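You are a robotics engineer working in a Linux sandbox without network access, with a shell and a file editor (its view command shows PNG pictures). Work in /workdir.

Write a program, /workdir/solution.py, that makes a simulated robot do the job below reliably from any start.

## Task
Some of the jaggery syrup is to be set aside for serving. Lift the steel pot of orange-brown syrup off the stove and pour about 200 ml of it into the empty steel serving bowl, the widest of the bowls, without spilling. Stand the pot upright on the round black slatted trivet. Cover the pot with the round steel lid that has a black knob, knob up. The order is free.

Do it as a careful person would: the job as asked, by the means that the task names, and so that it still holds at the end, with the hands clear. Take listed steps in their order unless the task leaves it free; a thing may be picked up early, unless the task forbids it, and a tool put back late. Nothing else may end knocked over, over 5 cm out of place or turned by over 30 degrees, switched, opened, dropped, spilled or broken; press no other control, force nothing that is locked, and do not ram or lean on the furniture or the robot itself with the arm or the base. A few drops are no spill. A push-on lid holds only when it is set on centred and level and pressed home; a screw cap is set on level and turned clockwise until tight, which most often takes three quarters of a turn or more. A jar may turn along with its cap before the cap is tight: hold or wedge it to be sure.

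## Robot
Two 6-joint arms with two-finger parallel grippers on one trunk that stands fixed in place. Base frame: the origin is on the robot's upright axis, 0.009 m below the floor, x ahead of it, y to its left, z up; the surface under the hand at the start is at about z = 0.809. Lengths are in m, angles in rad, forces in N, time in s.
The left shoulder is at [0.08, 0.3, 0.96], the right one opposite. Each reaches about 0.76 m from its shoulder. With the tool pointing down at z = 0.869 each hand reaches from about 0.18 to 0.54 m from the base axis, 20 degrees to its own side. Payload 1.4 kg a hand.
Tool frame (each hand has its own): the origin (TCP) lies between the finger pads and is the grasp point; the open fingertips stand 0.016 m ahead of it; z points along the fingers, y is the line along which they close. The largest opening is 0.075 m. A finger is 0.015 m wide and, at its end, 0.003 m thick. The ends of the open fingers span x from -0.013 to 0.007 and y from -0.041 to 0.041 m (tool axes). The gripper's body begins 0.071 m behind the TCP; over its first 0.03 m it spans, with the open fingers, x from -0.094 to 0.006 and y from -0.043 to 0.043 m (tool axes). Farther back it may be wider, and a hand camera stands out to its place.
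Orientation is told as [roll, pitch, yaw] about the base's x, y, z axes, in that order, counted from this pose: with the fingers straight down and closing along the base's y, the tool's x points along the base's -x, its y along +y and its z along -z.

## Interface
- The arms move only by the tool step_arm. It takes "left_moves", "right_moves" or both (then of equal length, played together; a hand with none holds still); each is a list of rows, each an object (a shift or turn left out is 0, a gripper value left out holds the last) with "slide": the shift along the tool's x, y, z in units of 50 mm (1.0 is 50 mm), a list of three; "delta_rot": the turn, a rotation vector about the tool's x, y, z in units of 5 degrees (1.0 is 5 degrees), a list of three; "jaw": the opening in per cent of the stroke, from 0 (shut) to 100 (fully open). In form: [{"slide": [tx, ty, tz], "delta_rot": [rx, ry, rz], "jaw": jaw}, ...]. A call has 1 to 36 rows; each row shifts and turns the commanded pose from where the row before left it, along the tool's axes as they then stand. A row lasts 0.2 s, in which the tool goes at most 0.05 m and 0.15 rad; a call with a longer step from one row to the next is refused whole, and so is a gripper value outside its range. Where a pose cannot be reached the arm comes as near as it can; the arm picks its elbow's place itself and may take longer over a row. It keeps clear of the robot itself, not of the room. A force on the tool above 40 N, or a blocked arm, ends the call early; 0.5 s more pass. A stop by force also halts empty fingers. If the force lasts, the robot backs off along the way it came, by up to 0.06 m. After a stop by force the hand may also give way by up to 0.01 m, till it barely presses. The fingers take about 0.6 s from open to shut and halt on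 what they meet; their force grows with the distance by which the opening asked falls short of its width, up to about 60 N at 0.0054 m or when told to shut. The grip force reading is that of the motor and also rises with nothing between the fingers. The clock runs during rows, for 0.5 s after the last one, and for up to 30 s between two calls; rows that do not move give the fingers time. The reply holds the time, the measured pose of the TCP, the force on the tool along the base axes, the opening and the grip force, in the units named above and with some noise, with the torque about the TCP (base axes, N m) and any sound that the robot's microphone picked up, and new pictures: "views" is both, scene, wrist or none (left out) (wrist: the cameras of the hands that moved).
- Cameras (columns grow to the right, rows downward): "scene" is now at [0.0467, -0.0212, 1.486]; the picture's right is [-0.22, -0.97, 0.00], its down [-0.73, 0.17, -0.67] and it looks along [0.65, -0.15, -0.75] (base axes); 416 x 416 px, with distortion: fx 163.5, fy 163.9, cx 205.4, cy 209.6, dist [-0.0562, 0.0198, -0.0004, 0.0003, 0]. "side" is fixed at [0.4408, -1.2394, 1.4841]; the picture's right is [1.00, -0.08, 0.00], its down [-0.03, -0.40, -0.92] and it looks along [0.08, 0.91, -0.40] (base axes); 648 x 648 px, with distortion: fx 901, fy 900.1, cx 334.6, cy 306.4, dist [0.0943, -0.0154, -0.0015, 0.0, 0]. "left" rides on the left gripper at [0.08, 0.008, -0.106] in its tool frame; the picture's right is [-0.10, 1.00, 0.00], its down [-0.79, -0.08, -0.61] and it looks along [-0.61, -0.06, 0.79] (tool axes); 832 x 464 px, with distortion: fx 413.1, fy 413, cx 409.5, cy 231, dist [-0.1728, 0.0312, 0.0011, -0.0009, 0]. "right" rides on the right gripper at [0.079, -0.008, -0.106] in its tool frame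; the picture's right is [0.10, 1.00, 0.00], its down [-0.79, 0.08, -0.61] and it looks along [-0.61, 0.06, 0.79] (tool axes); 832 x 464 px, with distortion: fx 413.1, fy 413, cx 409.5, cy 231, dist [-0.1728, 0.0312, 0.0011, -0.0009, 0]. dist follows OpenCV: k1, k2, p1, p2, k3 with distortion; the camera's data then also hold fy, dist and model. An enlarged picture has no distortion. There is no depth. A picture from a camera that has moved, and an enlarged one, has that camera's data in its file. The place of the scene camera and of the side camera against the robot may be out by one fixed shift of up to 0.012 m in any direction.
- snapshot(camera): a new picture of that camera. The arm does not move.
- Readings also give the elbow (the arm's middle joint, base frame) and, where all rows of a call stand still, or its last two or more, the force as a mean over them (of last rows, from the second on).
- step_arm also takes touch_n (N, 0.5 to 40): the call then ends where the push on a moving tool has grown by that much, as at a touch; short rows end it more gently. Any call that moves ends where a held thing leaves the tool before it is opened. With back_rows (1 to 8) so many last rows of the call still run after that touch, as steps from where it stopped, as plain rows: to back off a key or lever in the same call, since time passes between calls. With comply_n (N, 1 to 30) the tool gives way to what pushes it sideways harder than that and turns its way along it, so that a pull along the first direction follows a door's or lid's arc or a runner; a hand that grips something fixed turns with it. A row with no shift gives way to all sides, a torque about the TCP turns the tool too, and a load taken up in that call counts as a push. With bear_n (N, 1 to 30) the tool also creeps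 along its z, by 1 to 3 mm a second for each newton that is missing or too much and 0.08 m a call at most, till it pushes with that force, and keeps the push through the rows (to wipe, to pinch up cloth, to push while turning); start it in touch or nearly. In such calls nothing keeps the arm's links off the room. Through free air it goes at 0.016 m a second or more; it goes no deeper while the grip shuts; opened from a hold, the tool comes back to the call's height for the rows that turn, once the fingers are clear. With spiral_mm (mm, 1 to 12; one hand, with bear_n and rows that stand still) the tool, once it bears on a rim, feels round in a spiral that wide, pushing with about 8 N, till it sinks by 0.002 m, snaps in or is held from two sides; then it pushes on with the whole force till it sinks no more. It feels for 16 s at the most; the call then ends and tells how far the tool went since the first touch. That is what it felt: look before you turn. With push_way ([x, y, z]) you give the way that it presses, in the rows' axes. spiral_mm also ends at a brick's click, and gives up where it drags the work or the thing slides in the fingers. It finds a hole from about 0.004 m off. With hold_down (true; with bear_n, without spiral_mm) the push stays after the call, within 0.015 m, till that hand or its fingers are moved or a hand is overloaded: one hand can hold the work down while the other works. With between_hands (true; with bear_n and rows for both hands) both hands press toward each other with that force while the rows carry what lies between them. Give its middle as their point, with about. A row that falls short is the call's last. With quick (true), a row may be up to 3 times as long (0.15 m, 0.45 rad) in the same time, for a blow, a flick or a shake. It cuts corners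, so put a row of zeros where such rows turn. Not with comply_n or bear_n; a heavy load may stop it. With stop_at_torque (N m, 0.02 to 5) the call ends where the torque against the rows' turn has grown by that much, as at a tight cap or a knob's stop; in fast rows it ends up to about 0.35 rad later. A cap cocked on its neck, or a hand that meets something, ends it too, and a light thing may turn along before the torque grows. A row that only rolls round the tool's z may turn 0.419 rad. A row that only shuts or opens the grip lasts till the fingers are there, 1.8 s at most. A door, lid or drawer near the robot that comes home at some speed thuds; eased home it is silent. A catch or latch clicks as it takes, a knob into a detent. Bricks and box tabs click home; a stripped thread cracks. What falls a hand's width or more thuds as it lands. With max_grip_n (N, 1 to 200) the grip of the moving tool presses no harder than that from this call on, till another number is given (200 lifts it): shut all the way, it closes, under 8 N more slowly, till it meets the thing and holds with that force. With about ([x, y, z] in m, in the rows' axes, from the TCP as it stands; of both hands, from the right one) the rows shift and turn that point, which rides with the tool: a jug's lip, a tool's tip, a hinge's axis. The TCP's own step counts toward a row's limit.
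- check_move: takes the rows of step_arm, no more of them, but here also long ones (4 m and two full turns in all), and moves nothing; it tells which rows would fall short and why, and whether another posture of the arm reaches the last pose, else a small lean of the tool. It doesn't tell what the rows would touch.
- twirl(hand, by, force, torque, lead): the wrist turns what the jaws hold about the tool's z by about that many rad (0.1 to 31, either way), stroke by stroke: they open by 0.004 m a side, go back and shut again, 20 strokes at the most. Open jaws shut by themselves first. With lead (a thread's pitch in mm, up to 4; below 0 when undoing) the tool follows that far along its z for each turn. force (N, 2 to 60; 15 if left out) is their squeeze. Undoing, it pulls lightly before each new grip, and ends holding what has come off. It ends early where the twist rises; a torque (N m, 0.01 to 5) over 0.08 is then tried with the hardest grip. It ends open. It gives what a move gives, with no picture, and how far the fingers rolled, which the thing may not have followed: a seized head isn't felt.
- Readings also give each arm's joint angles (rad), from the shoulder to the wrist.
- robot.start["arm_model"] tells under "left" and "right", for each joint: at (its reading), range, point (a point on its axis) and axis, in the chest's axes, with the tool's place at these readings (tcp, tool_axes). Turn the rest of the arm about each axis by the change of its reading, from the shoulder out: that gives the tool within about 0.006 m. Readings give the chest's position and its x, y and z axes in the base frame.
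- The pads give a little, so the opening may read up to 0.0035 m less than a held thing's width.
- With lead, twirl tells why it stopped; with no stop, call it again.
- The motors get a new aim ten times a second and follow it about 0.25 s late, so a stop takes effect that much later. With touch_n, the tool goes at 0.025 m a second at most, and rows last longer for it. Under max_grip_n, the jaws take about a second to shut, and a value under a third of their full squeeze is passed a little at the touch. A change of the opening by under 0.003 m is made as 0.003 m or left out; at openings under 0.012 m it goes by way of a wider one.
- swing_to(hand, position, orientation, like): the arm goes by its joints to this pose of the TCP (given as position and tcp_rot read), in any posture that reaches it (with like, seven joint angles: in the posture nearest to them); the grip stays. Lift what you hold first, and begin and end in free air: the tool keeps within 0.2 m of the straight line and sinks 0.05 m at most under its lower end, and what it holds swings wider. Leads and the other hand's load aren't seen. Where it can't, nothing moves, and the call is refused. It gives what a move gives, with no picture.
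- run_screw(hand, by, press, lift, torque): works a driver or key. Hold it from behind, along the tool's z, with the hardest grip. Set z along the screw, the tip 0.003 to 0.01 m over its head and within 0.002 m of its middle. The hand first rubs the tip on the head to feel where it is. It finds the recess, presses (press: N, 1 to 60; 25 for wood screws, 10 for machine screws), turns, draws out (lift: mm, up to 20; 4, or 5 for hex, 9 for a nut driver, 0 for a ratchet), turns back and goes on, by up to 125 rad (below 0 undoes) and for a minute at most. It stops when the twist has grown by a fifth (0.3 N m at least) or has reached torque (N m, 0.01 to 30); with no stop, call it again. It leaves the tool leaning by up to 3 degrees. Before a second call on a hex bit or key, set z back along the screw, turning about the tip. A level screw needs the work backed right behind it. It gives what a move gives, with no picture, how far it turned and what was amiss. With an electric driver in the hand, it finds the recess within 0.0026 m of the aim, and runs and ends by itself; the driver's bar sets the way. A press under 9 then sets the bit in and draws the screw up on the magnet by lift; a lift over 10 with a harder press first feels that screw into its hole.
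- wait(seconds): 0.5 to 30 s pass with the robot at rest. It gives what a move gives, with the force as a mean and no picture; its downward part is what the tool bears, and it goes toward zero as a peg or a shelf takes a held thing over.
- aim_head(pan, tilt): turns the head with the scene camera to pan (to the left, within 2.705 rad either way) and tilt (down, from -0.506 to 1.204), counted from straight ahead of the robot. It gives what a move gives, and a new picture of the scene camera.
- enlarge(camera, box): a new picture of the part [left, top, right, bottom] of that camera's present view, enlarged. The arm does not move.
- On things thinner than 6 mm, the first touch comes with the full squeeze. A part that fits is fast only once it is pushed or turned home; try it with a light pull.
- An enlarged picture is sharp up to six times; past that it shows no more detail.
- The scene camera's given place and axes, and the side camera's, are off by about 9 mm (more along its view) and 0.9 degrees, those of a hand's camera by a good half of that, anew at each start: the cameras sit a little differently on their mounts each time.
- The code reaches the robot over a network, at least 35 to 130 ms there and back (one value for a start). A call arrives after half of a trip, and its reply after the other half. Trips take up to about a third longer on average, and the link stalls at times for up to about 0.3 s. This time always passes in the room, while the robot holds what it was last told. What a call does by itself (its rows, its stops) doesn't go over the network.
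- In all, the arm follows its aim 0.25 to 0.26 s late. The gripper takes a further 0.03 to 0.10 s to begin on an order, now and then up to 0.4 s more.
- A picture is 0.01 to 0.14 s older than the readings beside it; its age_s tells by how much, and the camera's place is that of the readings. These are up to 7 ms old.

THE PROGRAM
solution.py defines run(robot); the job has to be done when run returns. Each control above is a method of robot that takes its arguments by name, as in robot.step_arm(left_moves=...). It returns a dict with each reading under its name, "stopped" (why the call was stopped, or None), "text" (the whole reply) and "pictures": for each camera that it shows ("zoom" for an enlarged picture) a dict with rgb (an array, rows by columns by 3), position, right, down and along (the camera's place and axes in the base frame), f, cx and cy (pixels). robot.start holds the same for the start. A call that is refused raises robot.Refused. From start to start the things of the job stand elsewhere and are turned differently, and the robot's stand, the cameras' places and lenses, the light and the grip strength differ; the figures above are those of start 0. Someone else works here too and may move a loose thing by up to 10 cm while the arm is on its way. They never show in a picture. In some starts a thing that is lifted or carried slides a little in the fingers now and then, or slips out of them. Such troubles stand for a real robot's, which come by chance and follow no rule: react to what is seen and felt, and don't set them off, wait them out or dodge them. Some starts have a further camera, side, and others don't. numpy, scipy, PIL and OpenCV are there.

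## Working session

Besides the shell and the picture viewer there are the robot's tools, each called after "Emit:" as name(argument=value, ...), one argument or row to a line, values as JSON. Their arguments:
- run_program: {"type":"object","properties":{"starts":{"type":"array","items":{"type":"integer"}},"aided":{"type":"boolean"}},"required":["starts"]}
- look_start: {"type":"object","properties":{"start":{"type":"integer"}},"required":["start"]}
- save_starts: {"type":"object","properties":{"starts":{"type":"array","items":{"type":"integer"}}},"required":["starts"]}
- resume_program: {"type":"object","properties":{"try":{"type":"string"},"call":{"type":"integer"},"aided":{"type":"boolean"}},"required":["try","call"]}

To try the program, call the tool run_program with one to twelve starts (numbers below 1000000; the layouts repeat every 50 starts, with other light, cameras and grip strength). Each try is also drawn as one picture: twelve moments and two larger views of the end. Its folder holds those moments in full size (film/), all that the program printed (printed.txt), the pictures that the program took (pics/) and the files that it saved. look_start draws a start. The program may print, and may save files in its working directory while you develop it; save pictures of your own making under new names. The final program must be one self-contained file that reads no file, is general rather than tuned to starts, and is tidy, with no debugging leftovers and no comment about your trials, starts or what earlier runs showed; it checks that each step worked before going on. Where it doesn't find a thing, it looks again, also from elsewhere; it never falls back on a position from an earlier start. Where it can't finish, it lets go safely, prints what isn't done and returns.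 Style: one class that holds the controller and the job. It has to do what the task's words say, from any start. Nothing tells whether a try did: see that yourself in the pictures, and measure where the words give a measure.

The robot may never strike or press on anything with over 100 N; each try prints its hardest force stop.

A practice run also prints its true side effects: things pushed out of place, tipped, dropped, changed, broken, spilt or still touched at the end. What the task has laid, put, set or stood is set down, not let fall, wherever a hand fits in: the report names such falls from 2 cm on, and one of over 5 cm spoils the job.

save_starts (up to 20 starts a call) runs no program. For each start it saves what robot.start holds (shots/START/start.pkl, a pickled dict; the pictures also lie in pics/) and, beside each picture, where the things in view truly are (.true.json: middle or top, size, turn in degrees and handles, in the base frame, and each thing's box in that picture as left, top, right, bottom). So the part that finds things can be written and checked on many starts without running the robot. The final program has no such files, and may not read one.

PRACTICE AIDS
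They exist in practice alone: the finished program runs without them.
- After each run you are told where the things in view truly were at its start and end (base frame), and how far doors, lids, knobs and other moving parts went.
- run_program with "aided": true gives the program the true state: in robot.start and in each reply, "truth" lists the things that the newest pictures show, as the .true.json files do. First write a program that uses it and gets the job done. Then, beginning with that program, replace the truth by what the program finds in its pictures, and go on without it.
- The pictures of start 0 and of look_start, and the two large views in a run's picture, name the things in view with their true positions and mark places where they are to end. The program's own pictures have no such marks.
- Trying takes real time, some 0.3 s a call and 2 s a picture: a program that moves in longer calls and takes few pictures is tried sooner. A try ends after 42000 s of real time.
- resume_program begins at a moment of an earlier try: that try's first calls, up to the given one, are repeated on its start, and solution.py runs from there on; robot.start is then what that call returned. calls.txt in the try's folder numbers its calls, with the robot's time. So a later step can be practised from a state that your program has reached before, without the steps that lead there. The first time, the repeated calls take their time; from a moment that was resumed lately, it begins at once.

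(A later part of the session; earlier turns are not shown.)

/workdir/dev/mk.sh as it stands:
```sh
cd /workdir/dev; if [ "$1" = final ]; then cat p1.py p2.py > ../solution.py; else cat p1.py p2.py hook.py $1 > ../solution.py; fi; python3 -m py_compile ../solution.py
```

```bash
cd /workdir; sed -n 360,710p dev/p2.py; cat dev/hook.py
```

```text
        """The held thing's pose on its way: tipped back and drawn in, as the arm's room asks."""
        inward = -heading(bearing(centre - self.arm.shoulder))
        poses = [(centre + drawn * inward, rim_axes(azimuth, tipped))
                 for tipped in np.linspace(GRIPS[self.grip.name].tipped, 0, 10) for drawn in np.linspace(0, 0.03, 6)]
        return max(poses, key=lambda pose: min(self.room_for(*pose), 0))

    def track(self, pic=None):
        """Corrects the grip's data by a look at the held thing, which may have drooped or swivelled
        in the fingers; tells whether it was seen."""
        grip, (centre, axes) = self.grip, self.held_pose()
        pic = pic or self.close_up(centre)
        for span, droop, swivel in SLIDES:
            guess = axes @ turn([0, droop, swivel])
            rim = fit_rim(pic, grip.name, centre + (axes - guess) @ grip.point, guess[:, 2], span, 0.025, 0.1)
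            if rim.seen > 0.45:
                break
        else:
            return False
        position, rotation = self.pose(self.arm)
        axes = turn_onto(axes[:, 2], rim.normal) @ axes
        point = (position + grip.shift - rim.centre) @ axes
        grip.tool = axes.T @ rotation
        if abs(point[1] - grip.point[1]) > SWIVEL_SHIFT:
            grip.point = point
            self.arm.load_centre = (GRIPS[grip.name].weight_centre - point) @ grip.tool
        grip.shift = rim.centre + axes @ grip.point - position
        return True

    def droop(self):
        """How far the held thing has tipped forward against the hand since it was grasped."""
        return math.asin(self.grip.tool[2, 2]) - math.asin(self.grip.first_tool[2, 2])

    def hold_is_poor(self):
        return (self.gap(self.arm) > GRIPS[self.grip.name].gaps[1] or self.droop() > 11 * DEG
                or abs(self.grip.point[1]) > SWIVEL_SHIFT)

    def bring(self, centre, axes, within, speed=0.1):
        """Carries the held thing to a pose, till the head camera sees it there. A pot that has
        slid in the fingers is left as it hangs."""
        for _ in range(4):
            if self.room_for(centre, axes) < -20:
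                raise RuntimeError(f"the place for the {self.grip.name} is out of reach")
            self.settle(self.arm, self.tool_for(centre, axes), speed, within)
            if not self.track():
                raise RuntimeError(f"the {self.grip.name} is not to be seen in the hand")
            seen_centre, seen_axes = self.held_pose()
            there = (apart(seen_centre, centre) < within and abs(seen_centre[2] - centre[2]) < 2 * within
                     and np.linalg.norm(seen_axes[:, 2] - axes[:, 2]) < 2.5 * DEG)
            if there or (self.grip.name == "pot" and self.hold_is_poor()):
                return
        if np.linalg.norm(seen_centre - centre) > within + 0.015:
            raise RuntimeError(f"the {self.grip.name} does not come to its place")

    def take_weight(self):
        centre, axes = self.held_pose()
        self.move(self.arm, self.tool_for(centre + 0.006 * UP, axes), 0.03, GRIPS[self.grip.name].weight, free=False)

    def carry_over(self, place, azimuth):
        """Carries the held thing higher than the stove and all that lies on the counter."""
        centre, axes = self.held_pose()
        height = self.burner[2] + HEIGHT[self.grip.name] + 0.06
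        if centre[2] < height - 0.02:
            self.move(self.arm, self.tool_for(*self.carried(np.r_[centre[:2], height], bearing(axes[:, 0]))))
        self.settle(self.arm, self.tool_for(*self.carried(np.r_[place[:2], height], azimuth)), 0.14, 0.015)
        self.track()

    def set_down(self, centre, axes):
        """Lowers the held thing till its support bears it, and lets go."""
        self.move(self.arm, self.tool_for(centre + 0.002 * UP, axes), 0.04, free=False)
        self.move(self.arm, self.tool_for(centre - 0.004 * UP, axes), 0.02, 0.0, free=False)
        self.forget_load()
        self.withdraw(self.arm)

    def put_back(self):
        """Sets what is held where it was taken."""
        home, azimuth = self.grip.home
        if apart(self.held_pose()[0], home) > 0.05:
            self.carry_over(home, azimuth)
        centre, axes = standing_pose(home, azimuth, -self.droop() if self.grip.name == "pot" else 0.0)
        self.settle(self.arm, self.tool_for(centre + 0.02 * UP, axes))
        self.track()
        self.set_down(centre, axes)

    def forget_load(self):
        self.grip = None
        self.arm.model[0] = self.arm.doubt[0] = self.arm.doubt[:, 0] = 0.0

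    def withdraw(self, arm):
        """Eases the joints, so that the hand won't spring, opens it and backs it off."""
        last, arm.aim = arm.aim, self.pose(arm)
        arm.sliding = np.zeros(6)
        self.play(arm, rows_between(last, arm.aim))
        self.play(arm, [{"jaw": opening} for opening in (40, 55, 70, 80)])
        position, rotation = self.pose(arm)
        self.move(arm, (position - 0.042 * rotation[:, 2], rotation), 0.08)

    # The pot

    def pinch_pot(self, further_turn):
        """Pinches the pot's flange, with the fingertips right up to its wall, and with the left hand
        if that reaches it. A pot at the very end of the arm's reach is first drawn a little nearer."""
        pot = self.find("pot", self.burner[2], self.counter_height + HEIGHT["trivet"]).centre

        def merit(option):
            arm, azimuth = option
            room = min(joints_for(arm, pot_grasp(pot - back * heading(azimuth), azimuth))[1] for back in (0, 0.07))
            aside = abs(azimuth - bearing(pot - arm.shoulder))
            return min(room, 22) - 5 * aside + 50 * (arm.hand == "left" and room > -12)

        arm, azimuth = max(((arm, way + further_turn) for arm in self.arms for way in POT_AZIMUTHS), key=merit)
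        if merit((arm, azimuth)) < -30 or pot[0] < ROBOT_DISTANCE + 0.03:
            raise RuntimeError("the pot is out of reach")
        self.arm = arm
        self.raise_hand(arm, bearing(pot - arm.shoulder))
        position, rotation = pot_grasp(pot, azimuth)
        self.move(arm, (position + rotation @ [0.04, 0, -0.08] + 0.05 * UP, rotation), 0.2)
        centre, skew = self.sight(arm, "pot", pot)
        position, rotation = pot_grasp(centre, azimuth)
        self.set_jaw(arm, 50)
        self.settle(arm, (position - 0.035 * rotation[:, 2], skew @ rotation))
        if not self.still_there("pot"):
            raise RuntimeError("the pot is not where it was")
        self.move(arm, (position, skew @ rotation), 0.06, free=False)
        if elbow_bend(arm, (position, skew @ rotation)) < STRETCHED_BEND:
            self.set_jaw(arm, 0)
            position = position - 0.022 * heading(azimuth)
            self.move(arm, (self.pose(arm)[0] - 0.022 * heading(azimuth), skew @ rotation), 0.04, free=False)
        self.set_jaw(arm, 16)
        self.move(arm, (position + 0.007 * heading(azimuth), skew @ rotation), 0.04, free=False)
        self.grasp(arm, "pot", azimuth)

    def take_pot(self):
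        """Lifts the pot a little, tipped back. Where the fingers give under it, other places on the
        flange are tried, and at last the firmest of them."""
        further_turn = min(REGRASP_TURNS, key=lambda option: self.pot_gaps.get(option, FIRM_GAP))
        untried = further_turn not in self.pot_gaps
        self.pinch_pot(further_turn)
        pot, azimuth = self.held_pose()[0], self.grip.home[1]
        self.take_weight()
        lifted = standing_pose(pot + 0.015 * UP, azimuth, GRIPS["pot"].tipped)[0]
        self.bring(*self.carried(lifted, azimuth), 0.012, 0.08)
        self.pot_gaps[further_turn] = self.gap(self.arm)
        if untried and self.gap(self.arm) > FIRM_GAP:
            self.put_back()
            raise RuntimeError("the pot pries the fingers open")

    def hold_pot_clear(self):
        """Has the pot well in hand before its burner, where it hides neither bowl nor trivet."""
        if self.grip is None:
            self.take_pot()
        if self.hold_is_poor() and self.poured < ENOUGH_ML:
            self.put_back()
            self.pot_gaps.clear()
            raise RuntimeError("the pot slid in the fingers")
        azimuth = bearing(self.burner - self.arm.shoulder)
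        place = self.arm.shoulder + EASY_REACH * heading(azimuth)
        if apart(self.held_pose()[0], place) > 0.02:
            self.carry_over(place, azimuth)

    def find_bowl(self):
        if not self.still_there("bowl", least=0.6):
            self.find("bowl", self.counter_height)
        return self.things["bowl"]

    def bowl_is_filled(self):
        if self.steepest_tilt > 0:
            if self.grip:
                self.hold_pot_clear()
            bowl = self.find_bowl()
            self.poured = syrup_in(self.close_up(bowl.centre, 0.11), bowl) or self.poured
        return self.poured > ENOUGH_ML

    def pour(self):
        """Pours from the right of the bowl, so that the head sees the bowl's far wall. Only the left
        arm has room for that; the right one hands the pot over by way of the trivet."""
        self.hold_pot_clear()
        if self.arm.hand == "right":
            self.stand_pot()
            self.pot_gaps.clear()
            return
        arm, bowl = self.arm, self.find_bowl()

        def poses_at(way):
            return [ready_pose(arm, bowl.centre + 0.06 * UP, way),
                    *(pouring_pose(arm, bowl.centre, way, tilt * DEG) for tilt in (25, 41))]

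        azimuth = self.best_azimuth(poses_at, bearing(bowl.centre - self.head_view["position"]) - 18 * DEG)
        if self.room_for(*poses_at(azimuth)[1]) < -40:
            raise RuntimeError("the bowl is out of reach")
        ready = self.carried(ready_pose(arm, bowl.centre, azimuth)[0], azimuth)
        self.carry_over(ready[0], azimuth)
        self.bring(*ready, 0.012)
        if self.hold_is_poor():
            raise RuntimeError("the pot slid in the fingers")
        try:
            self.tip_till_full(bowl, azimuth)
        finally:
            if self.grip:
                self.tip_back(bowl, azimuth, ready)

    def tip_till_full(self, bowl, azimuth):
        """Tips the pot by ever smaller steps. While no level shows, the weight lost stands in for it,
        or, once the syrup runs, the tilt gained."""
        full_weight = self.arm.model[0] + SYRUP_N_PER_ML * self.poured
        tilt = max(self.steepest_tilt - 1.6 * DEG, np.interp(self.arm.model[0], *SAFE_TILTS) * DEG)
        while self.poured < WANTED_ML - 13:
            if tilt > 75 * DEG:
                raise RuntimeError("no more syrup comes")
            gained = max(tilt - self.steepest_tilt, 0)
            self.steepest_tilt += gained
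            centre, axes = pouring_pose(self.arm, bowl.centre, azimuth, tilt)
            self.move(self.arm, self.tool_for(centre, axes), 0.08)
            pic = self.close_up(0.6 * centre + 0.4 * bowl.centre, 0.18)
            if not self.track(pic) or self.hold_is_poor():
                raise RuntimeError("the pot slid in the fingers")
            if not self.still_there("bowl", pic):
                raise RuntimeError("the bowl is not where it was")
            by_weight = (full_weight - self.arm.model[0]) / SYRUP_N_PER_ML
            by_tilt = self.poured + ML_PER_DEGREE * gained / DEG * (self.poured > 60)
            self.poured = syrup_in(pic, bowl) or max(by_weight, by_tilt)
            tilt += np.clip((WANTED_ML - self.poured - 18) / 70, 0.4, 2.0) * DEG

    def tip_back(self, bowl, azimuth, ready):
        """Ends the flow, lets the lip drip off over the bowl, and rights the pot."""
        self.move(self.arm, self.tool_for(*pouring_pose(self.arm, bowl.centre, azimuth, 0.65 * self.steepest_tilt)))
        self.readings = self.robot.wait(seconds=3)
        self.move(self.arm, self.tool_for(*ready))

    def stand_pot(self):
        """Sets the pot on the trivet: a little off the middle where the stove or the robot is close,
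        and far edge first where the hand has too little room to come down level."""
        self.hold_pot_clear()
        trivet = self.find("trivet", self.counter_height).centre
        place = trivet + HEIGHT["pot"] * UP
        before_stove = self.burner[0] - self.stove_distance
        place[0] += np.clip(np.clip(place[0], ROBOT_DISTANCE, before_stove) - place[0], -0.025, 0.01)
        liked = bearing(place - self.arm.shoulder) + 0.3
        for tipped in np.arange(0, -9, -2) * DEG:
            azimuth = self.best_azimuth(lambda a: [standing_pose(place, a, tipped)], liked)
            if self.room_for(*standing_pose(place, azimuth, tipped)) > 2:
                break
        over = np.array([max(place[0], before_stove - 0.02), place[1], place[2] + 0.18])
        self.carry_over(over, self.best_azimuth(lambda a: [(over, rim_axes(a, GRIPS["pot"].tipped))], azimuth))
        if self.seen_elsewhere("trivet"):
            raise RuntimeError("the trivet is not where it was")
        self.move(self.arm, self.tool_for(*self.carried(place + 0.055 * UP, azimuth)))
        self.bring(*standing_pose(place + 0.022 * UP, azimuth, tipped / 2), 0.005)
        self.set_down(*standing_pose(place, azimuth, min(tipped, math.asin(self.held_pose()[1][2, 0]))))
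        self.stove_distance += 0.008

    def pot_stands(self):
        if self.grip:
            return False
        trivet = self.things["trivet"].centre
        pot = self.find("pot", trivet[2], self.burner[2])
        return (apart(pot.centre, trivet) < 0.035 and lean(pot.normal) < 2.5 * DEG
                and abs(pot.centre[2] - HEIGHT["pot"] - trivet[2]) < 0.01)

    # The lid

    def take_lid(self, pot):
        """Takes the lid by its knob, as steeply as the arm can both here and over the pot. If it was
        shifted, it may lie under something, and is first drawn back toward its free place."""
        lid = self.find("lid", self.counter_height, pot[2]).centre

        def merit(option):
            arm, dip = option
            poses = [lid_grasp(at, bearing(at - arm.shoulder), dip) for at in (lid + 0.04 * UP, pot + 0.06 * UP)]
            camera_room = 1000 * (apart(poses[0][0] + poses[0][1] @ HAND_CAMERA, pot) - 0.115)
            room = min(*(joints_for(arm, pose)[1] for pose in poses), camera_room, 15)
            return room + dip + 25 * (arm.hand == "left" and room > -10)

        self.arm, dip = max(((arm, dip * DEG) for arm in self.arms for dip in range(45, 61)), key=merit)
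        if merit((self.arm, dip)) < -25:
            raise RuntimeError("the lid is out of reach")
        arm, azimuth = self.arm, bearing(lid - self.arm.shoulder)
        self.raise_hand(arm, azimuth)
        centre, skew = lid, np.eye(3)
        for height in (0.08, 0.04):
            position, rotation = lid_grasp(centre, azimuth, dip)
            self.move(arm, (position + height * UP - 0.015 * heading(azimuth), skew @ rotation), 0.15)
            centre, skew = self.sight(arm, "lid", centre)
        if apart(centre, position) > 0.016:
            raise RuntimeError("the lid is not where it was")
        position, rotation = lid_grasp(centre, azimuth, dip)
        self.set_jaw(arm, 70)
        self.move(arm, (position, skew @ rotation), 0.06, free=False)
        self.grasp(arm, "lid", azimuth)
        lid = self.held_pose()[0]
        free = lid + (self.lid_place - lid) * [0.8, 0.8, 0] * (apart(lid, self.lid_place) < 0.12)
        self.take_weight()
        self.move(arm, self.tool_for(free + 0.012 * UP, rim_axes(azimuth)), 0.08)
        self.bring(np.r_[free[:2], max(lid[2], pot[2]) + 0.045] - 0.02 * heading(azimuth), rim_axes(azimuth), 0.012)

    def cover_pot(self):
        pot = self.things["pot"]
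        if self.grip is None:
            self.take_lid(pot.centre)
        axes = rim_axes(bearing(pot.centre - self.arm.shoulder))
        self.bring(pot.centre + 0.045 * UP + [-0.03, -0.17 * self.arm.side, 0], axes, 0.015)
        if not self.still_there("pot", least=0.45):
            pot = self.find("pot", pot.centre[2] - HEIGHT["pot"])
        self.bring(pot.centre + 0.04 * UP, axes, 0.005)
        self.move(self.arm, self.tool_for(pot.centre + 0.02 * UP, axes), 0.06)
        self.set_down(pot.centre + 0.004 * UP, axes)

    def lid_sits(self):
        if self.grip:
            return False
        pot = self.things["pot"].centre
        lid = self.find("lid", self.counter_height, pot[2])
        return apart(lid.centre, pot) < 0.007 and lean(lid.normal) < 2 * DEG

    # The job

    def attempt(self, step, is_done, tries):
        """Runs a step till a look with clear hands shows it done; gives the trouble if it never is."""
        trouble = None
        for tries_left in range(tries, -1, -1):
            try:
                if self.grip is None:
                    self.park(self.arm)
                if is_done():
                    return None
                if tries_left:
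                    step()
                    trouble = "the outcome does not look right"
            except (RuntimeError, self.robot.Refused) as error:
                trouble = str(error)
        return trouble

    def run(self):
        steps = (("find the things", self.survey, lambda: self.burner is not None),
                 ("pour the syrup", self.pour, self.bowl_is_filled),
                 ("stand the pot on the trivet", self.stand_pot, self.pot_stands),
                 ("cover the pot", self.cover_pot, self.lid_sits))
        for done, (_, step, is_done) in enumerate(steps):
            trouble = self.attempt(step, is_done, 10)
            if trouble:
                self.attempt(self.put_back, lambda: self.grip is None, 2)
                print(f"Not done, as {trouble}: {', '.join(name for name, _, _ in steps[done:])}.")
                return
        print(f"Done: about {self.poured:.0f} ml are in the bowl, and the covered pot stands on the trivet.")


def run(robot):
    SyrupServer(robot).run()


# ---- development hook
import pickle, traceback
np.set_printoptions(precision=4, suppress=True, linewidth=220)
_G = SimpleNamespace(truth={}, fresh=set(), n=0, calls=0, srv=None)
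_NAMES = {'pot': 'steel pot', 'bowl': 'steel serving bowl', 'trivet': 'trivet', 'lid': 'steel pot lid'}
def _true(name):
    t = _G.truth.get(_NAMES[name])
    return f" TRUE {t['centre']} tilt {t.get('tilt')} yaw {t.get('yaw')} {t.get('foot_top_z')}" if t and _NAMES[name] in _G.fresh else ''
class _Proxy:
    def __init__(s, r): s.r = r; s.start = r.start; s.Refused = r.Refused
    def __getattr__(s, k):
        def f(**a):
            _G.calls += 1
            rep = getattr(s.r, k)(**a)
            if rep.get('pictures'):
                _G.fresh = set()
                for t in rep.get('truth') or []: _G.truth[t['name']] = t; _G.fresh.add(t['name'])
            snd = [l for l in rep.get('text', '').split('\n') if 'sound' in l or 'heard' in l or 'short' in l or 'slid' in l]
            if rep.get('stopped') or snd: print('   !!', _G.calls, k, rep.get('stopped'), snd)
            return rep
        return f
_fit = fit_rim
def fit_rim(pic, name, centre, *a, **k):
    r = _fit(pic, name, centre, *a, **k)
    print(f'  #{_G.calls} fit {name} {r.centre} d {np.round((r.centre - centre) * 1000)} n {np.round(np.degrees(np.arcsin(r.normal[:2])), 1)} lean {lean(r.normal) / DEG:.1f} seen {r.seen:.2f}' + _true(name))
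    pickle.dump(dict(pic=pic, name=name, centre=centre, a=a, k=k, r=r, truth={n: _G.truth[n] for n in _G.fresh}), open(f'f{_G.calls:03d}_{name}.pkl', 'wb'))
    return r
_syr = syrup_in
def syrup_in(pic, bowl):
    v = _syr(pic, bowl); print(f'  #{_G.calls} SYRUP', v and round(v), 'tilt', round(_G.srv.steepest_tilt / DEG, 1), 't', _G.srv.readings['time_s'], 'W', round(_G.srv.arm.model[0], 2)); return v
_off = camera_offset
def camera_offset(pic, pose):
    v = _off(pic, pose); print('  cam offset', v); return v
_move = SyrupServer.move
def _mv(self, arm, pose, *a, **k):
    try: _move(self, arm, pose, *a, **k)
    finally:
        p, R = self.pose(arm); q, room = joints_for(arm, pose); L = self.readings
        print(f"    #{_G.calls} mv {arm.hand[0]} t{L['time_s']} to {np.round(pose[0], 3)} room {room:.0f} bend {q[2] - ELBOW_STRAIGHT:.2f} err {np.round((p - pose[0]) * 1000)} dq {np.round((joints_for(arm, (p, R))[0] - q) / DEG, 1)} s {np.round(arm.sliding).astype(int)} W {arm.model[0]:.1f} F {L[arm.hand + '_ft_force']} gap {self.gap(arm)}")
SyrupServer.move = _mv
_track = SyrupServer.track
def _tr(self, pic=None):
    ok = _track(self, pic); print(f'  DROOP {self.grip.name} {self.droop() / DEG:.0f} gap {self.gap(self.arm)} force', self.readings[self.arm.hand + '_grip_force']); return ok
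SyrupServer.track = _tr
def _wrap(n):
    f = getattr(SyrupServer, n)
    def g(self, *a, **k):
        print('>>', n, '#', _G.calls, [x for x in a if isinstance(x, (str, float))])
        try: return f(self, *a, **k)
        except Exception as e: print('XX', n, repr(e)); raise
    setattr(SyrupServer, n, g)
for _n in ('survey', 'take_pot', 'grasp', 'take_weight', 'pour', 'stand_pot', 'set_down', 'withdraw', 'cover_pot', 'park', 'carry_over', 'put_back', 'tip_back', 'take_lid'):
    if hasattr(SyrupServer, _n): _wrap(_n)
def run(robot):
    import sys
    out = sys.stdout; sys.stdout = open('log.txt', 'w')
    try:
        _G.srv = SyrupServer(_Proxy(robot)); _G.srv.run()
        for a in _G.srv.arms: print('model', a.hand, np.round(a.model, 2))
    except Exception: print(traceback.format_exc())
    sys.stdout.close(); sys.stdout = out
    import re
    T = re.sub(r'(?<=\S) +', ' ', re.sub(r'\.(?=[ \]])', '', open('log.txt').read())).replace('[ ', '[').replace(' ]', ']'); open('log.txt', 'w').write(T); L = T.split('\n')
    print('\n'.join([l for l in L if l[:2] in ('XX', 'Do', 'No', 'Tr') or '!!' in l or 'Error' in l][-8:]))
```

```bash
cd /workdir; sh dev/mk.sh
```

```text
(no output)
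```

Emit:
run_program(
  starts=[115,108,121,104,126],
  aided=true,
)

```text
start 115: the program ran to its end; ended at 189 s after 132 calls; force stops 0; side effects: none; picture: runs/048_start115/film.png
truly, at the start (base frame, m): steel pot middle [0.767, -0.044, 0.984], turned -86.0 degrees; steel serving bowl middle [0.548, -0.257, 0.829], turned -60.0 degrees; trivet middle [0.418, -0.063, 0.81], turned 68.0 degrees; steel pot lid middle [0.371, 0.177, 0.815], turned -149.0 degrees; wire strainer middle [0.584, 0.306, 0.826], turned -83.0 degrees; rear burner knob middle [0.634, -0.279, 0.857], turned to 0.0 degrees (shut 0.0, open 170.0); left burner knob middle [0.622, -0.114, 0.857], turned to 0.0 degrees (shut 0.0, open 170.0); pot tongs middle [0.692, 0.218, 0.807], turned -78.0 degrees; tongs arm middle [0.712, 0.208, 0.809], turned to 9.0 degrees (shut 0.0, open 32.0); small steel bowl middle [0.784, 0.344, 0.821], turned -86.0 degrees; steel plate middle [0.613, 0.682, 0.812], turned -86.0 degrees; pan support middle [0.8, -0.492, 0.926], turned -86.0 degrees
truly, at the end (base frame, m): steel pot middle [0.419, -0.064, 0.854], turned -80.0 degrees; steel serving bowl middle [0.548, -0.257, 0.829], turned -60.0 degrees; trivet middle [0.418, -0.063, 0.81], turned 68.0 degrees; steel pot lid middle [0.418, -0.063, 0.901], turned -172.0 degrees
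truly, parts that move: rear burner knob turns from 0 (shut) to 170 (open) degrees: 0 at the start, 0 to 0 on the way, 0 at the end; left burner knob turns from 0 (shut) to 170 (open) degrees: 0 at the start, 0 to 0 on the way, 0 at the end; tongs arm turns from 0 (shut) to 32 (open) degrees: 9 at the start, 9 to 9 on the way, 9 at the end; right burner knob turns from 0 (shut) to 170 (open) degrees: 0 at the start, 0 to 0 on the way, 0 at the end; left vessel cupboard door turns from 0 (shut) to 108 (open) degrees: 0 at the start, 0 to 0 on the way, 0 at the end
Done: about 207 ml are in the bowl, and the covered pot stands on the trivet.

start 108: the program ran to its end; ended at 197 s after 134 calls; force stops 0; side effects: none; picture: runs/048_start108/film.png
truly, at the start (base frame, m): steel pot middle [0.749, -0.048, 0.979], turned -91.0 degrees; steel serving bowl middle [0.419, -0.336, 0.824], turned 110.0 degrees; trivet middle [0.46, -0.042, 0.805], turned 62.0 degrees; steel pot lid middle [0.39, 0.239, 0.811], turned -22.0 degrees; rear burner knob middle [0.596, -0.27, 0.852], turned to 0.0 degrees (shut 0.0, open 170.0); wire strainer middle [0.598, 0.317, 0.822], turned -88.0 degrees; left burner knob middle [0.599, -0.105, 0.852], turned to 0.0 degrees (shut 0.0, open 170.0); pot tongs middle [0.698, 0.22, 0.803], turned -83.0 degrees; tongs arm middle [0.717, 0.208, 0.804], turned to 9.0 degrees (shut 0.0, open 32.0); small steel bowl middle [0.747, 0.458, 0.816], turned -91.0 degrees; pan support middle [0.742, -0.498, 0.921], turned -91.0 degrees; small steel bowl middle [0.801, 0.337, 0.816], turned -91.0 degrees; pressure cooker middle [0.718, -0.556, 1.0], turned -113.0 degrees; burner head middle [0.749, -0.048, 0.915], turned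 -91.0 degrees; pan support middle [0.75, -0.05, 0.921], turned -91.0 degrees
truly, at the end (base frame, m): steel pot middle [0.461, -0.042, 0.85], turned -62.0 degrees; steel serving bowl middle [0.419, -0.336, 0.824], turned 110.0 degrees; trivet middle [0.46, -0.043, 0.805], turned 62.0 degrees; steel pot lid middle [0.459, -0.043, 0.896], turned -51.0 degrees
truly, parts that move: rear burner knob turns from 0 (shut) to 170 (open) degrees: 0 at the start, 0 to 0 on the way, 0 at the end; left burner knob turns from 0 (shut) to 170 (open) degrees: 0 at the start, 0 to 0 on the way, 0 at the end; tongs arm turns from 0 (shut) to 32 (open) degrees: 9 at the start, 9 to 9 on the way, 9 at the end; right burner knob turns from 0 (shut) to 170 (open) degrees: 0 at the start, 0 to 0 on the way, 0 at the end; left vessel cupboard door turns from 0 (shut) to 108 (open) degrees: 0 at the start, 0 to 0 on the way, 0 at the end
Done: about 191 ml are in the bowl, and the covered pot stands on the trivet.

start 121: the program ran to its end; ended at 203 s after 147 calls; force stops 0; side effects: spilled 10 ml or g; something was spilt; picture: runs/048_start121/film.png
truly, at the start (base frame, m): steel pot middle [0.793, 0.124, 0.979], turned -84.0 degrees; steel serving bowl middle [0.553, -0.22, 0.824], turned -105.0 degrees; trivet middle [0.408, 0.074, 0.805], turned 8.0 degrees; steel pot lid middle [0.418, 0.295, 0.81], turned 133.0 degrees; right burner knob middle [0.683, -0.278, 0.852], turned to 0.0 degrees (shut 0.0, open 170.0); wire strainer middle [0.602, 0.47, 0.821], turned -81.0 degrees; rear burner knob middle [0.666, -0.114, 0.852], turned to 0.0 degrees (shut 0.0, open 170.0); pot tongs middle [0.712, 0.384, 0.802], turned -76.0 degrees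; tongs arm middle [0.732, 0.375, 0.804], turned to 9.0 degrees (shut 0.0, open 32.0); left burner knob middle [0.65, 0.05, 0.852], turned to 0.0 degrees (shut 0.0, open 170.0); burner head middle [0.793, 0.124, 0.915], turned -84.0 degrees; pan support middle [0.794, 0.122, 0.921], turned -84.0 degrees; pan support middle [0.837, -0.323, 0.921], turned -84.0 degrees
truly, at the end (base frame, m): steel pot middle [0.348, -0.064, 0.834], turned 1.0 degrees; steel serving bowl middle [0.553, -0.22, 0.824], turned -105.0 degrees; trivet middle [0.408, 0.075, 0.805], turned 8.0 degrees; steel pot lid middle [0.418, 0.295, 0.81], turned 133.0 degrees
truly, parts that move: right burner knob turns from 0 (shut) to 170 (open) degrees: 0 at the start, 0 to 0 on the way, 0 at the end; rear burner knob turns from 0 (shut) to 170 (open) degrees: 0 at the start, 0 to 0 on the way, 0 at the end; tongs arm turns from 0 (shut) to 32 (open) degrees: 9 at the start, 9 to 9 on the way, 9 at the end; left burner knob turns from 0 (shut) to 170 (open) degrees: 0 at the start, 0 to 0 on the way, 0 at the end
XX stand_pot RuntimeError('the pot is out of reach')
XX take_pot RuntimeError('the pot is out of reach')
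XX stand_pot RuntimeError('the pot is out of reach')
XX take_pot RuntimeError('the pot is out of reach')
XX stand_pot RuntimeError('the pot is out of reach')
XX take_pot RuntimeError('the pot is out of reach')
XX stand_pot RuntimeError('the pot is out of reach')
Not done, as the pot is out of reach: stand the pot on the trivet, cover the pot.

start 104: the program ran to its end; ended at 195 s after 127 calls; force stops 0; side effects: none; picture: runs/048_start104/film.png
truly, at the start (base frame, m): steel pot middle [0.768, -0.028, 0.981], turned -93.0 degrees; steel serving bowl middle [0.417, -0.25, 0.826], turned 74.0 degrees; trivet middle [0.409, 0.047, 0.806], turned 145.0 degrees; steel pot lid middle [0.439, 0.32, 0.812], turned -91.0 degrees; rear burner knob middle [0.608, -0.246, 0.854], turned to 0.0 degrees (shut 0.0, open 170.0); right burner knob middle [0.6, -0.41, 0.854], turned to 0.0 degrees (shut 0.0, open 170.0); wire strainer middle [0.63, 0.341, 0.823], turned -90.0 degrees; left burner knob middle [0.616, -0.081, 0.854], turned to 0.0 degrees (shut 0.0, open 170.0); pot tongs middle [0.726, 0.241, 0.804], turned -85.0 degrees; tongs arm middle [0.745, 0.228, 0.806], turned to 9.0 degrees (shut 0.0, open 32.0); pressure cooker middle [0.719, -0.535, 1.002], turned -115.0 degrees; small steel bowl middle [0.833, 0.354, 0.818], turned -93.0 degrees
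truly, at the end (base frame, m): steel pot middle [0.41, 0.047, 0.851], turned -67.0 degrees; steel serving bowl middle [0.417, -0.25, 0.826], turned 74.0 degrees; trivet middle [0.409, 0.047, 0.806], turned 145.0 degrees; steel pot lid middle [0.409, 0.046, 0.897], turned -131.0 degrees
truly, parts that move: rear burner knob turns from 0 (shut) to 170 (open) degrees: 0 at the start, 0 to 0 on the way, 0 at the end; right burner knob turns from 0 (shut) to 170 (open) degrees: 0 at the start, 0 to 0 on the way, 0 at the end; left burner knob turns from 0 (shut) to 170 (open) degrees: 0 at the start, 0 to 0 on the way, 0 at the end; tongs arm turns from 0 (shut) to 32 (open) degrees: 9 at the start, 9 to 9 on the way, 9 at the end; left vessel cupboard door turns from 0 (shut) to 108 (open) degrees: 0 at the start, 0 to 0 on the way, 0 at the end
Done: about 198 ml are in the bowl, and the covered pot stands on the trivet.

start 126: the program ran to its end; ended at 191 s after 130 calls; force stops 0; side effects: none; picture: runs/048_start126/film.png
truly, at the start (base frame, m): steel pot middle [0.776, -0.011, 0.975], turned -88.0 degrees; steel serving bowl middle [0.506, -0.2, 0.82], turned 145.0 degrees; trivet middle [0.483, -0.004, 0.8], turned -94.0 degrees; steel pot lid middle [0.481, 0.201, 0.806], turned -88.0 degrees; wire strainer middle [0.61, 0.347, 0.817], turned -85.0 degrees; rear burner knob middle [0.633, -0.24, 0.848], turned to 0.0 degrees (shut 0.0, open 170.0); left burner knob middle [0.628, -0.075, 0.848], turned to 0.0 degrees (shut 0.0, open 170.0); pot tongs middle [0.714, 0.254, 0.798], turned -80.0 degrees; tongs arm middle [0.733, 0.243, 0.8], turned to 9.0 degrees (shut 0.0, open 32.0); small steel bowl middle [0.753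, 0.494, 0.812], turned -88.0 degrees; small steel bowl middle [0.812, 0.375, 0.812], turned -88.0 degrees; pressure cooker middle [0.766, -0.52, 0.996], turned -110.0 degrees
truly, at the end (base frame, m): steel pot middle [0.49, -0.004, 0.845], turned -66.0 degrees; steel serving bowl middle [0.506, -0.2, 0.82], turned 145.0 degrees; trivet middle [0.483, -0.004, 0.8], turned -94.0 degrees; steel pot lid middle [0.488, -0.005, 0.891], turned -111.0 degrees
truly, parts that move: rear burner knob turns from 0 (shut) to 170 (open) degrees: 0 at the start, 0 to 0 on the way, 0 at the end; left burner knob turns from 0 (shut) to 170 (open) degrees: 0 at the start, 0 to 0 on the way, 0 at the end; tongs arm turns from 0 (shut) to 32 (open) degrees: 9 at the start, 9 to 9 on the way, 9 at the end; right burner knob turns from 0 (shut) to 170 (open) degrees: 0 at the start, 0 to 0 on the way, 0 at the end; left vessel cupboard door turns from 0 (shut) to 108 (open) degrees: 0 at the start, 0 to 0 on the way, 0 at the end
Done: about 202 ml are in the bowl, and the covered pot stands on the trivet.
```

```bash
cd /workdir; grep -n -E '^(XX|>>)|!!|DROOP|SYRUP' runs/048_start121/log.txt | head -90
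```

```text
1:>> park # 0 []
3:>> survey # 2 []
4:>> park # 2 []
10:>> park # 12 []
11:>> park # 13 []
12:>> pour # 14 []
13:>> take_pot # 14 []
23:>> grasp # 27 ['pot', np.float64(-0.35779249665883756)]
25:>> take_weight # 29 []
29:  DROOP pot 4 gap 0.0028 force 53.9
32:  DROOP pot 4 gap 0.0028 force 54.0
33:>> carry_over # 34 [-0.2596393365730927]
37:  DROOP pot 4 gap 0.0028 force 54.1
39:>> carry_over # 38 [np.float64(-0.5732813310456143)]
42:  DROOP pot 3 gap 0.0028 force 53.9
45:  DROOP pot 4 gap 0.0028 force 54.0
48:  DROOP pot 4 gap 0.0028 force 54.0
50:  #44 SYRUP None tilt 24.3 t 64.2 W 8.38
53:  DROOP pot 4 gap 0.0028 force 53.8
55:  #46 SYRUP None tilt 26.3 t 66.3 W 8.2
58:  DROOP pot 4 gap 0.0028 force 53.9
60:  #48 SYRUP None tilt 28.3 t 67.9 W 8.28
63:  DROOP pot 4 gap 0.0028 force 54.3
65:  #50 SYRUP None tilt 30.3 t 70.0 W 8.41
68:  DROOP pot 4 gap 0.0028 force 54.2
70:  #52 SYRUP 45 tilt 32.3 t 72.0 W 7.92
73:  DROOP pot 4 gap 0.0028 force 53.6
75:  #54 SYRUP 100 tilt 34.3 t 73.9 W 7.42
78:  DROOP pot 4 gap 0.0028 force 54.1
80:  #56 SYRUP 139 tilt 35.4 t 76.0 W 7.15
83:  DROOP pot 3 gap 0.0028 force 54.4
85:  #58 SYRUP 154 tilt 36.1 t 77.7 W 7.09
88:  DROOP pot 3 gap 0.0024 force 53.7
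90:  #60 SYRUP 156 tilt 36.5 t 79.7 W 6.66
93:  DROOP pot 3 gap 0.0024 force 53.5
95:  #62 SYRUP 174 tilt 36.9 t 81.7 W 6.39
98:  DROOP pot 3 gap 0.0024 force 54.4
100:  #64 SYRUP 186 tilt 37.3 t 83.7 W 6.33
103:  DROOP pot 3 gap 0.0024 force 53.8
105:  #66 SYRUP 184 tilt 37.7 t 85.2 W 6.68
108:  DROOP pot 3 gap 0.0024 force 54.1
110:  #68 SYRUP 198 tilt 38.1 t 86.9 W 6.2
111:>> tip_back # 68 [np.float64(-0.5732813310456143)]
114:>> carry_over # 71 [-0.2596393365730927]
118:  DROOP pot 3 gap 0.0024 force 54.2
120:  #76 SYRUP 200 tilt 38.1 t 102.5 W 5.58
121:>> stand_pot # 76 []
124:>> carry_over # 79 [np.float64(-0.048399131801157125)]
127:  DROOP pot 1 gap 0.0024 force 53.6
129:   !! 83 step_arm stopped in row 14 (left hand): the held thing left the tool; the commanded pose is now the measured one []
131:XX stand_pot RuntimeError('the load left the fingers')
132:>> park # 83 []
135:>> stand_pot # 87 []
136:>> take_pot # 87 []
147:>> grasp # 101 ['pot', np.float64(1.213003830136059)]
149:>> take_weight # 103 []
155:  DROOP pot 10 gap 0.0028 force 54.2
156:XX take_pot RuntimeError('the place for the pot is out of reach')
157:XX stand_pot RuntimeError('the place for the pot is out of reach')
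158:>> stand_pot # 107 []
159:>> carry_over # 107 [0.5001018279372081]
160:   !! 108 step_arm stopped in row 6 (right hand): the held thing left the tool; the commanded pose is now the measured one []
162:XX carry_over RuntimeError('the load left the fingers')
163:XX stand_pot RuntimeError('the load left the fingers')
164:>> park # 108 []
166:>> stand_pot # 111 []
167:>> take_pot # 111 []
169:XX take_pot RuntimeError('the pot is out of reach')
170:XX stand_pot RuntimeError('the pot is out of reach')
171:>> park # 113 []
173:>> stand_pot # 116 []
174:>> take_pot # 116 []
176:XX take_pot RuntimeError('the pot is out of reach')
177:XX stand_pot RuntimeError('the pot is out of reach')
178:>> park # 118 []
180:>> stand_pot # 121 []
181:>> take_pot # 121 []
183:XX take_pot RuntimeError('the pot is out of reach')
184:XX stand_pot RuntimeError('the pot is out of reach')
185:>> park # 123 []
187:>> stand_pot # 126 []
188:>> take_pot # 126 []
190:XX take_pot RuntimeError('the pot is out of reach')
191:XX stand_pot RuntimeError('the pot is out of reach')
192:>> park # 128 []
194:>> stand_pot # 131 []
195:>> take_pot # 131 []
197:XX take_pot RuntimeError('the pot is out of reach')
198:XX stand_pot RuntimeError('the pot is out of reach')
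199:>> park # 133 []
```

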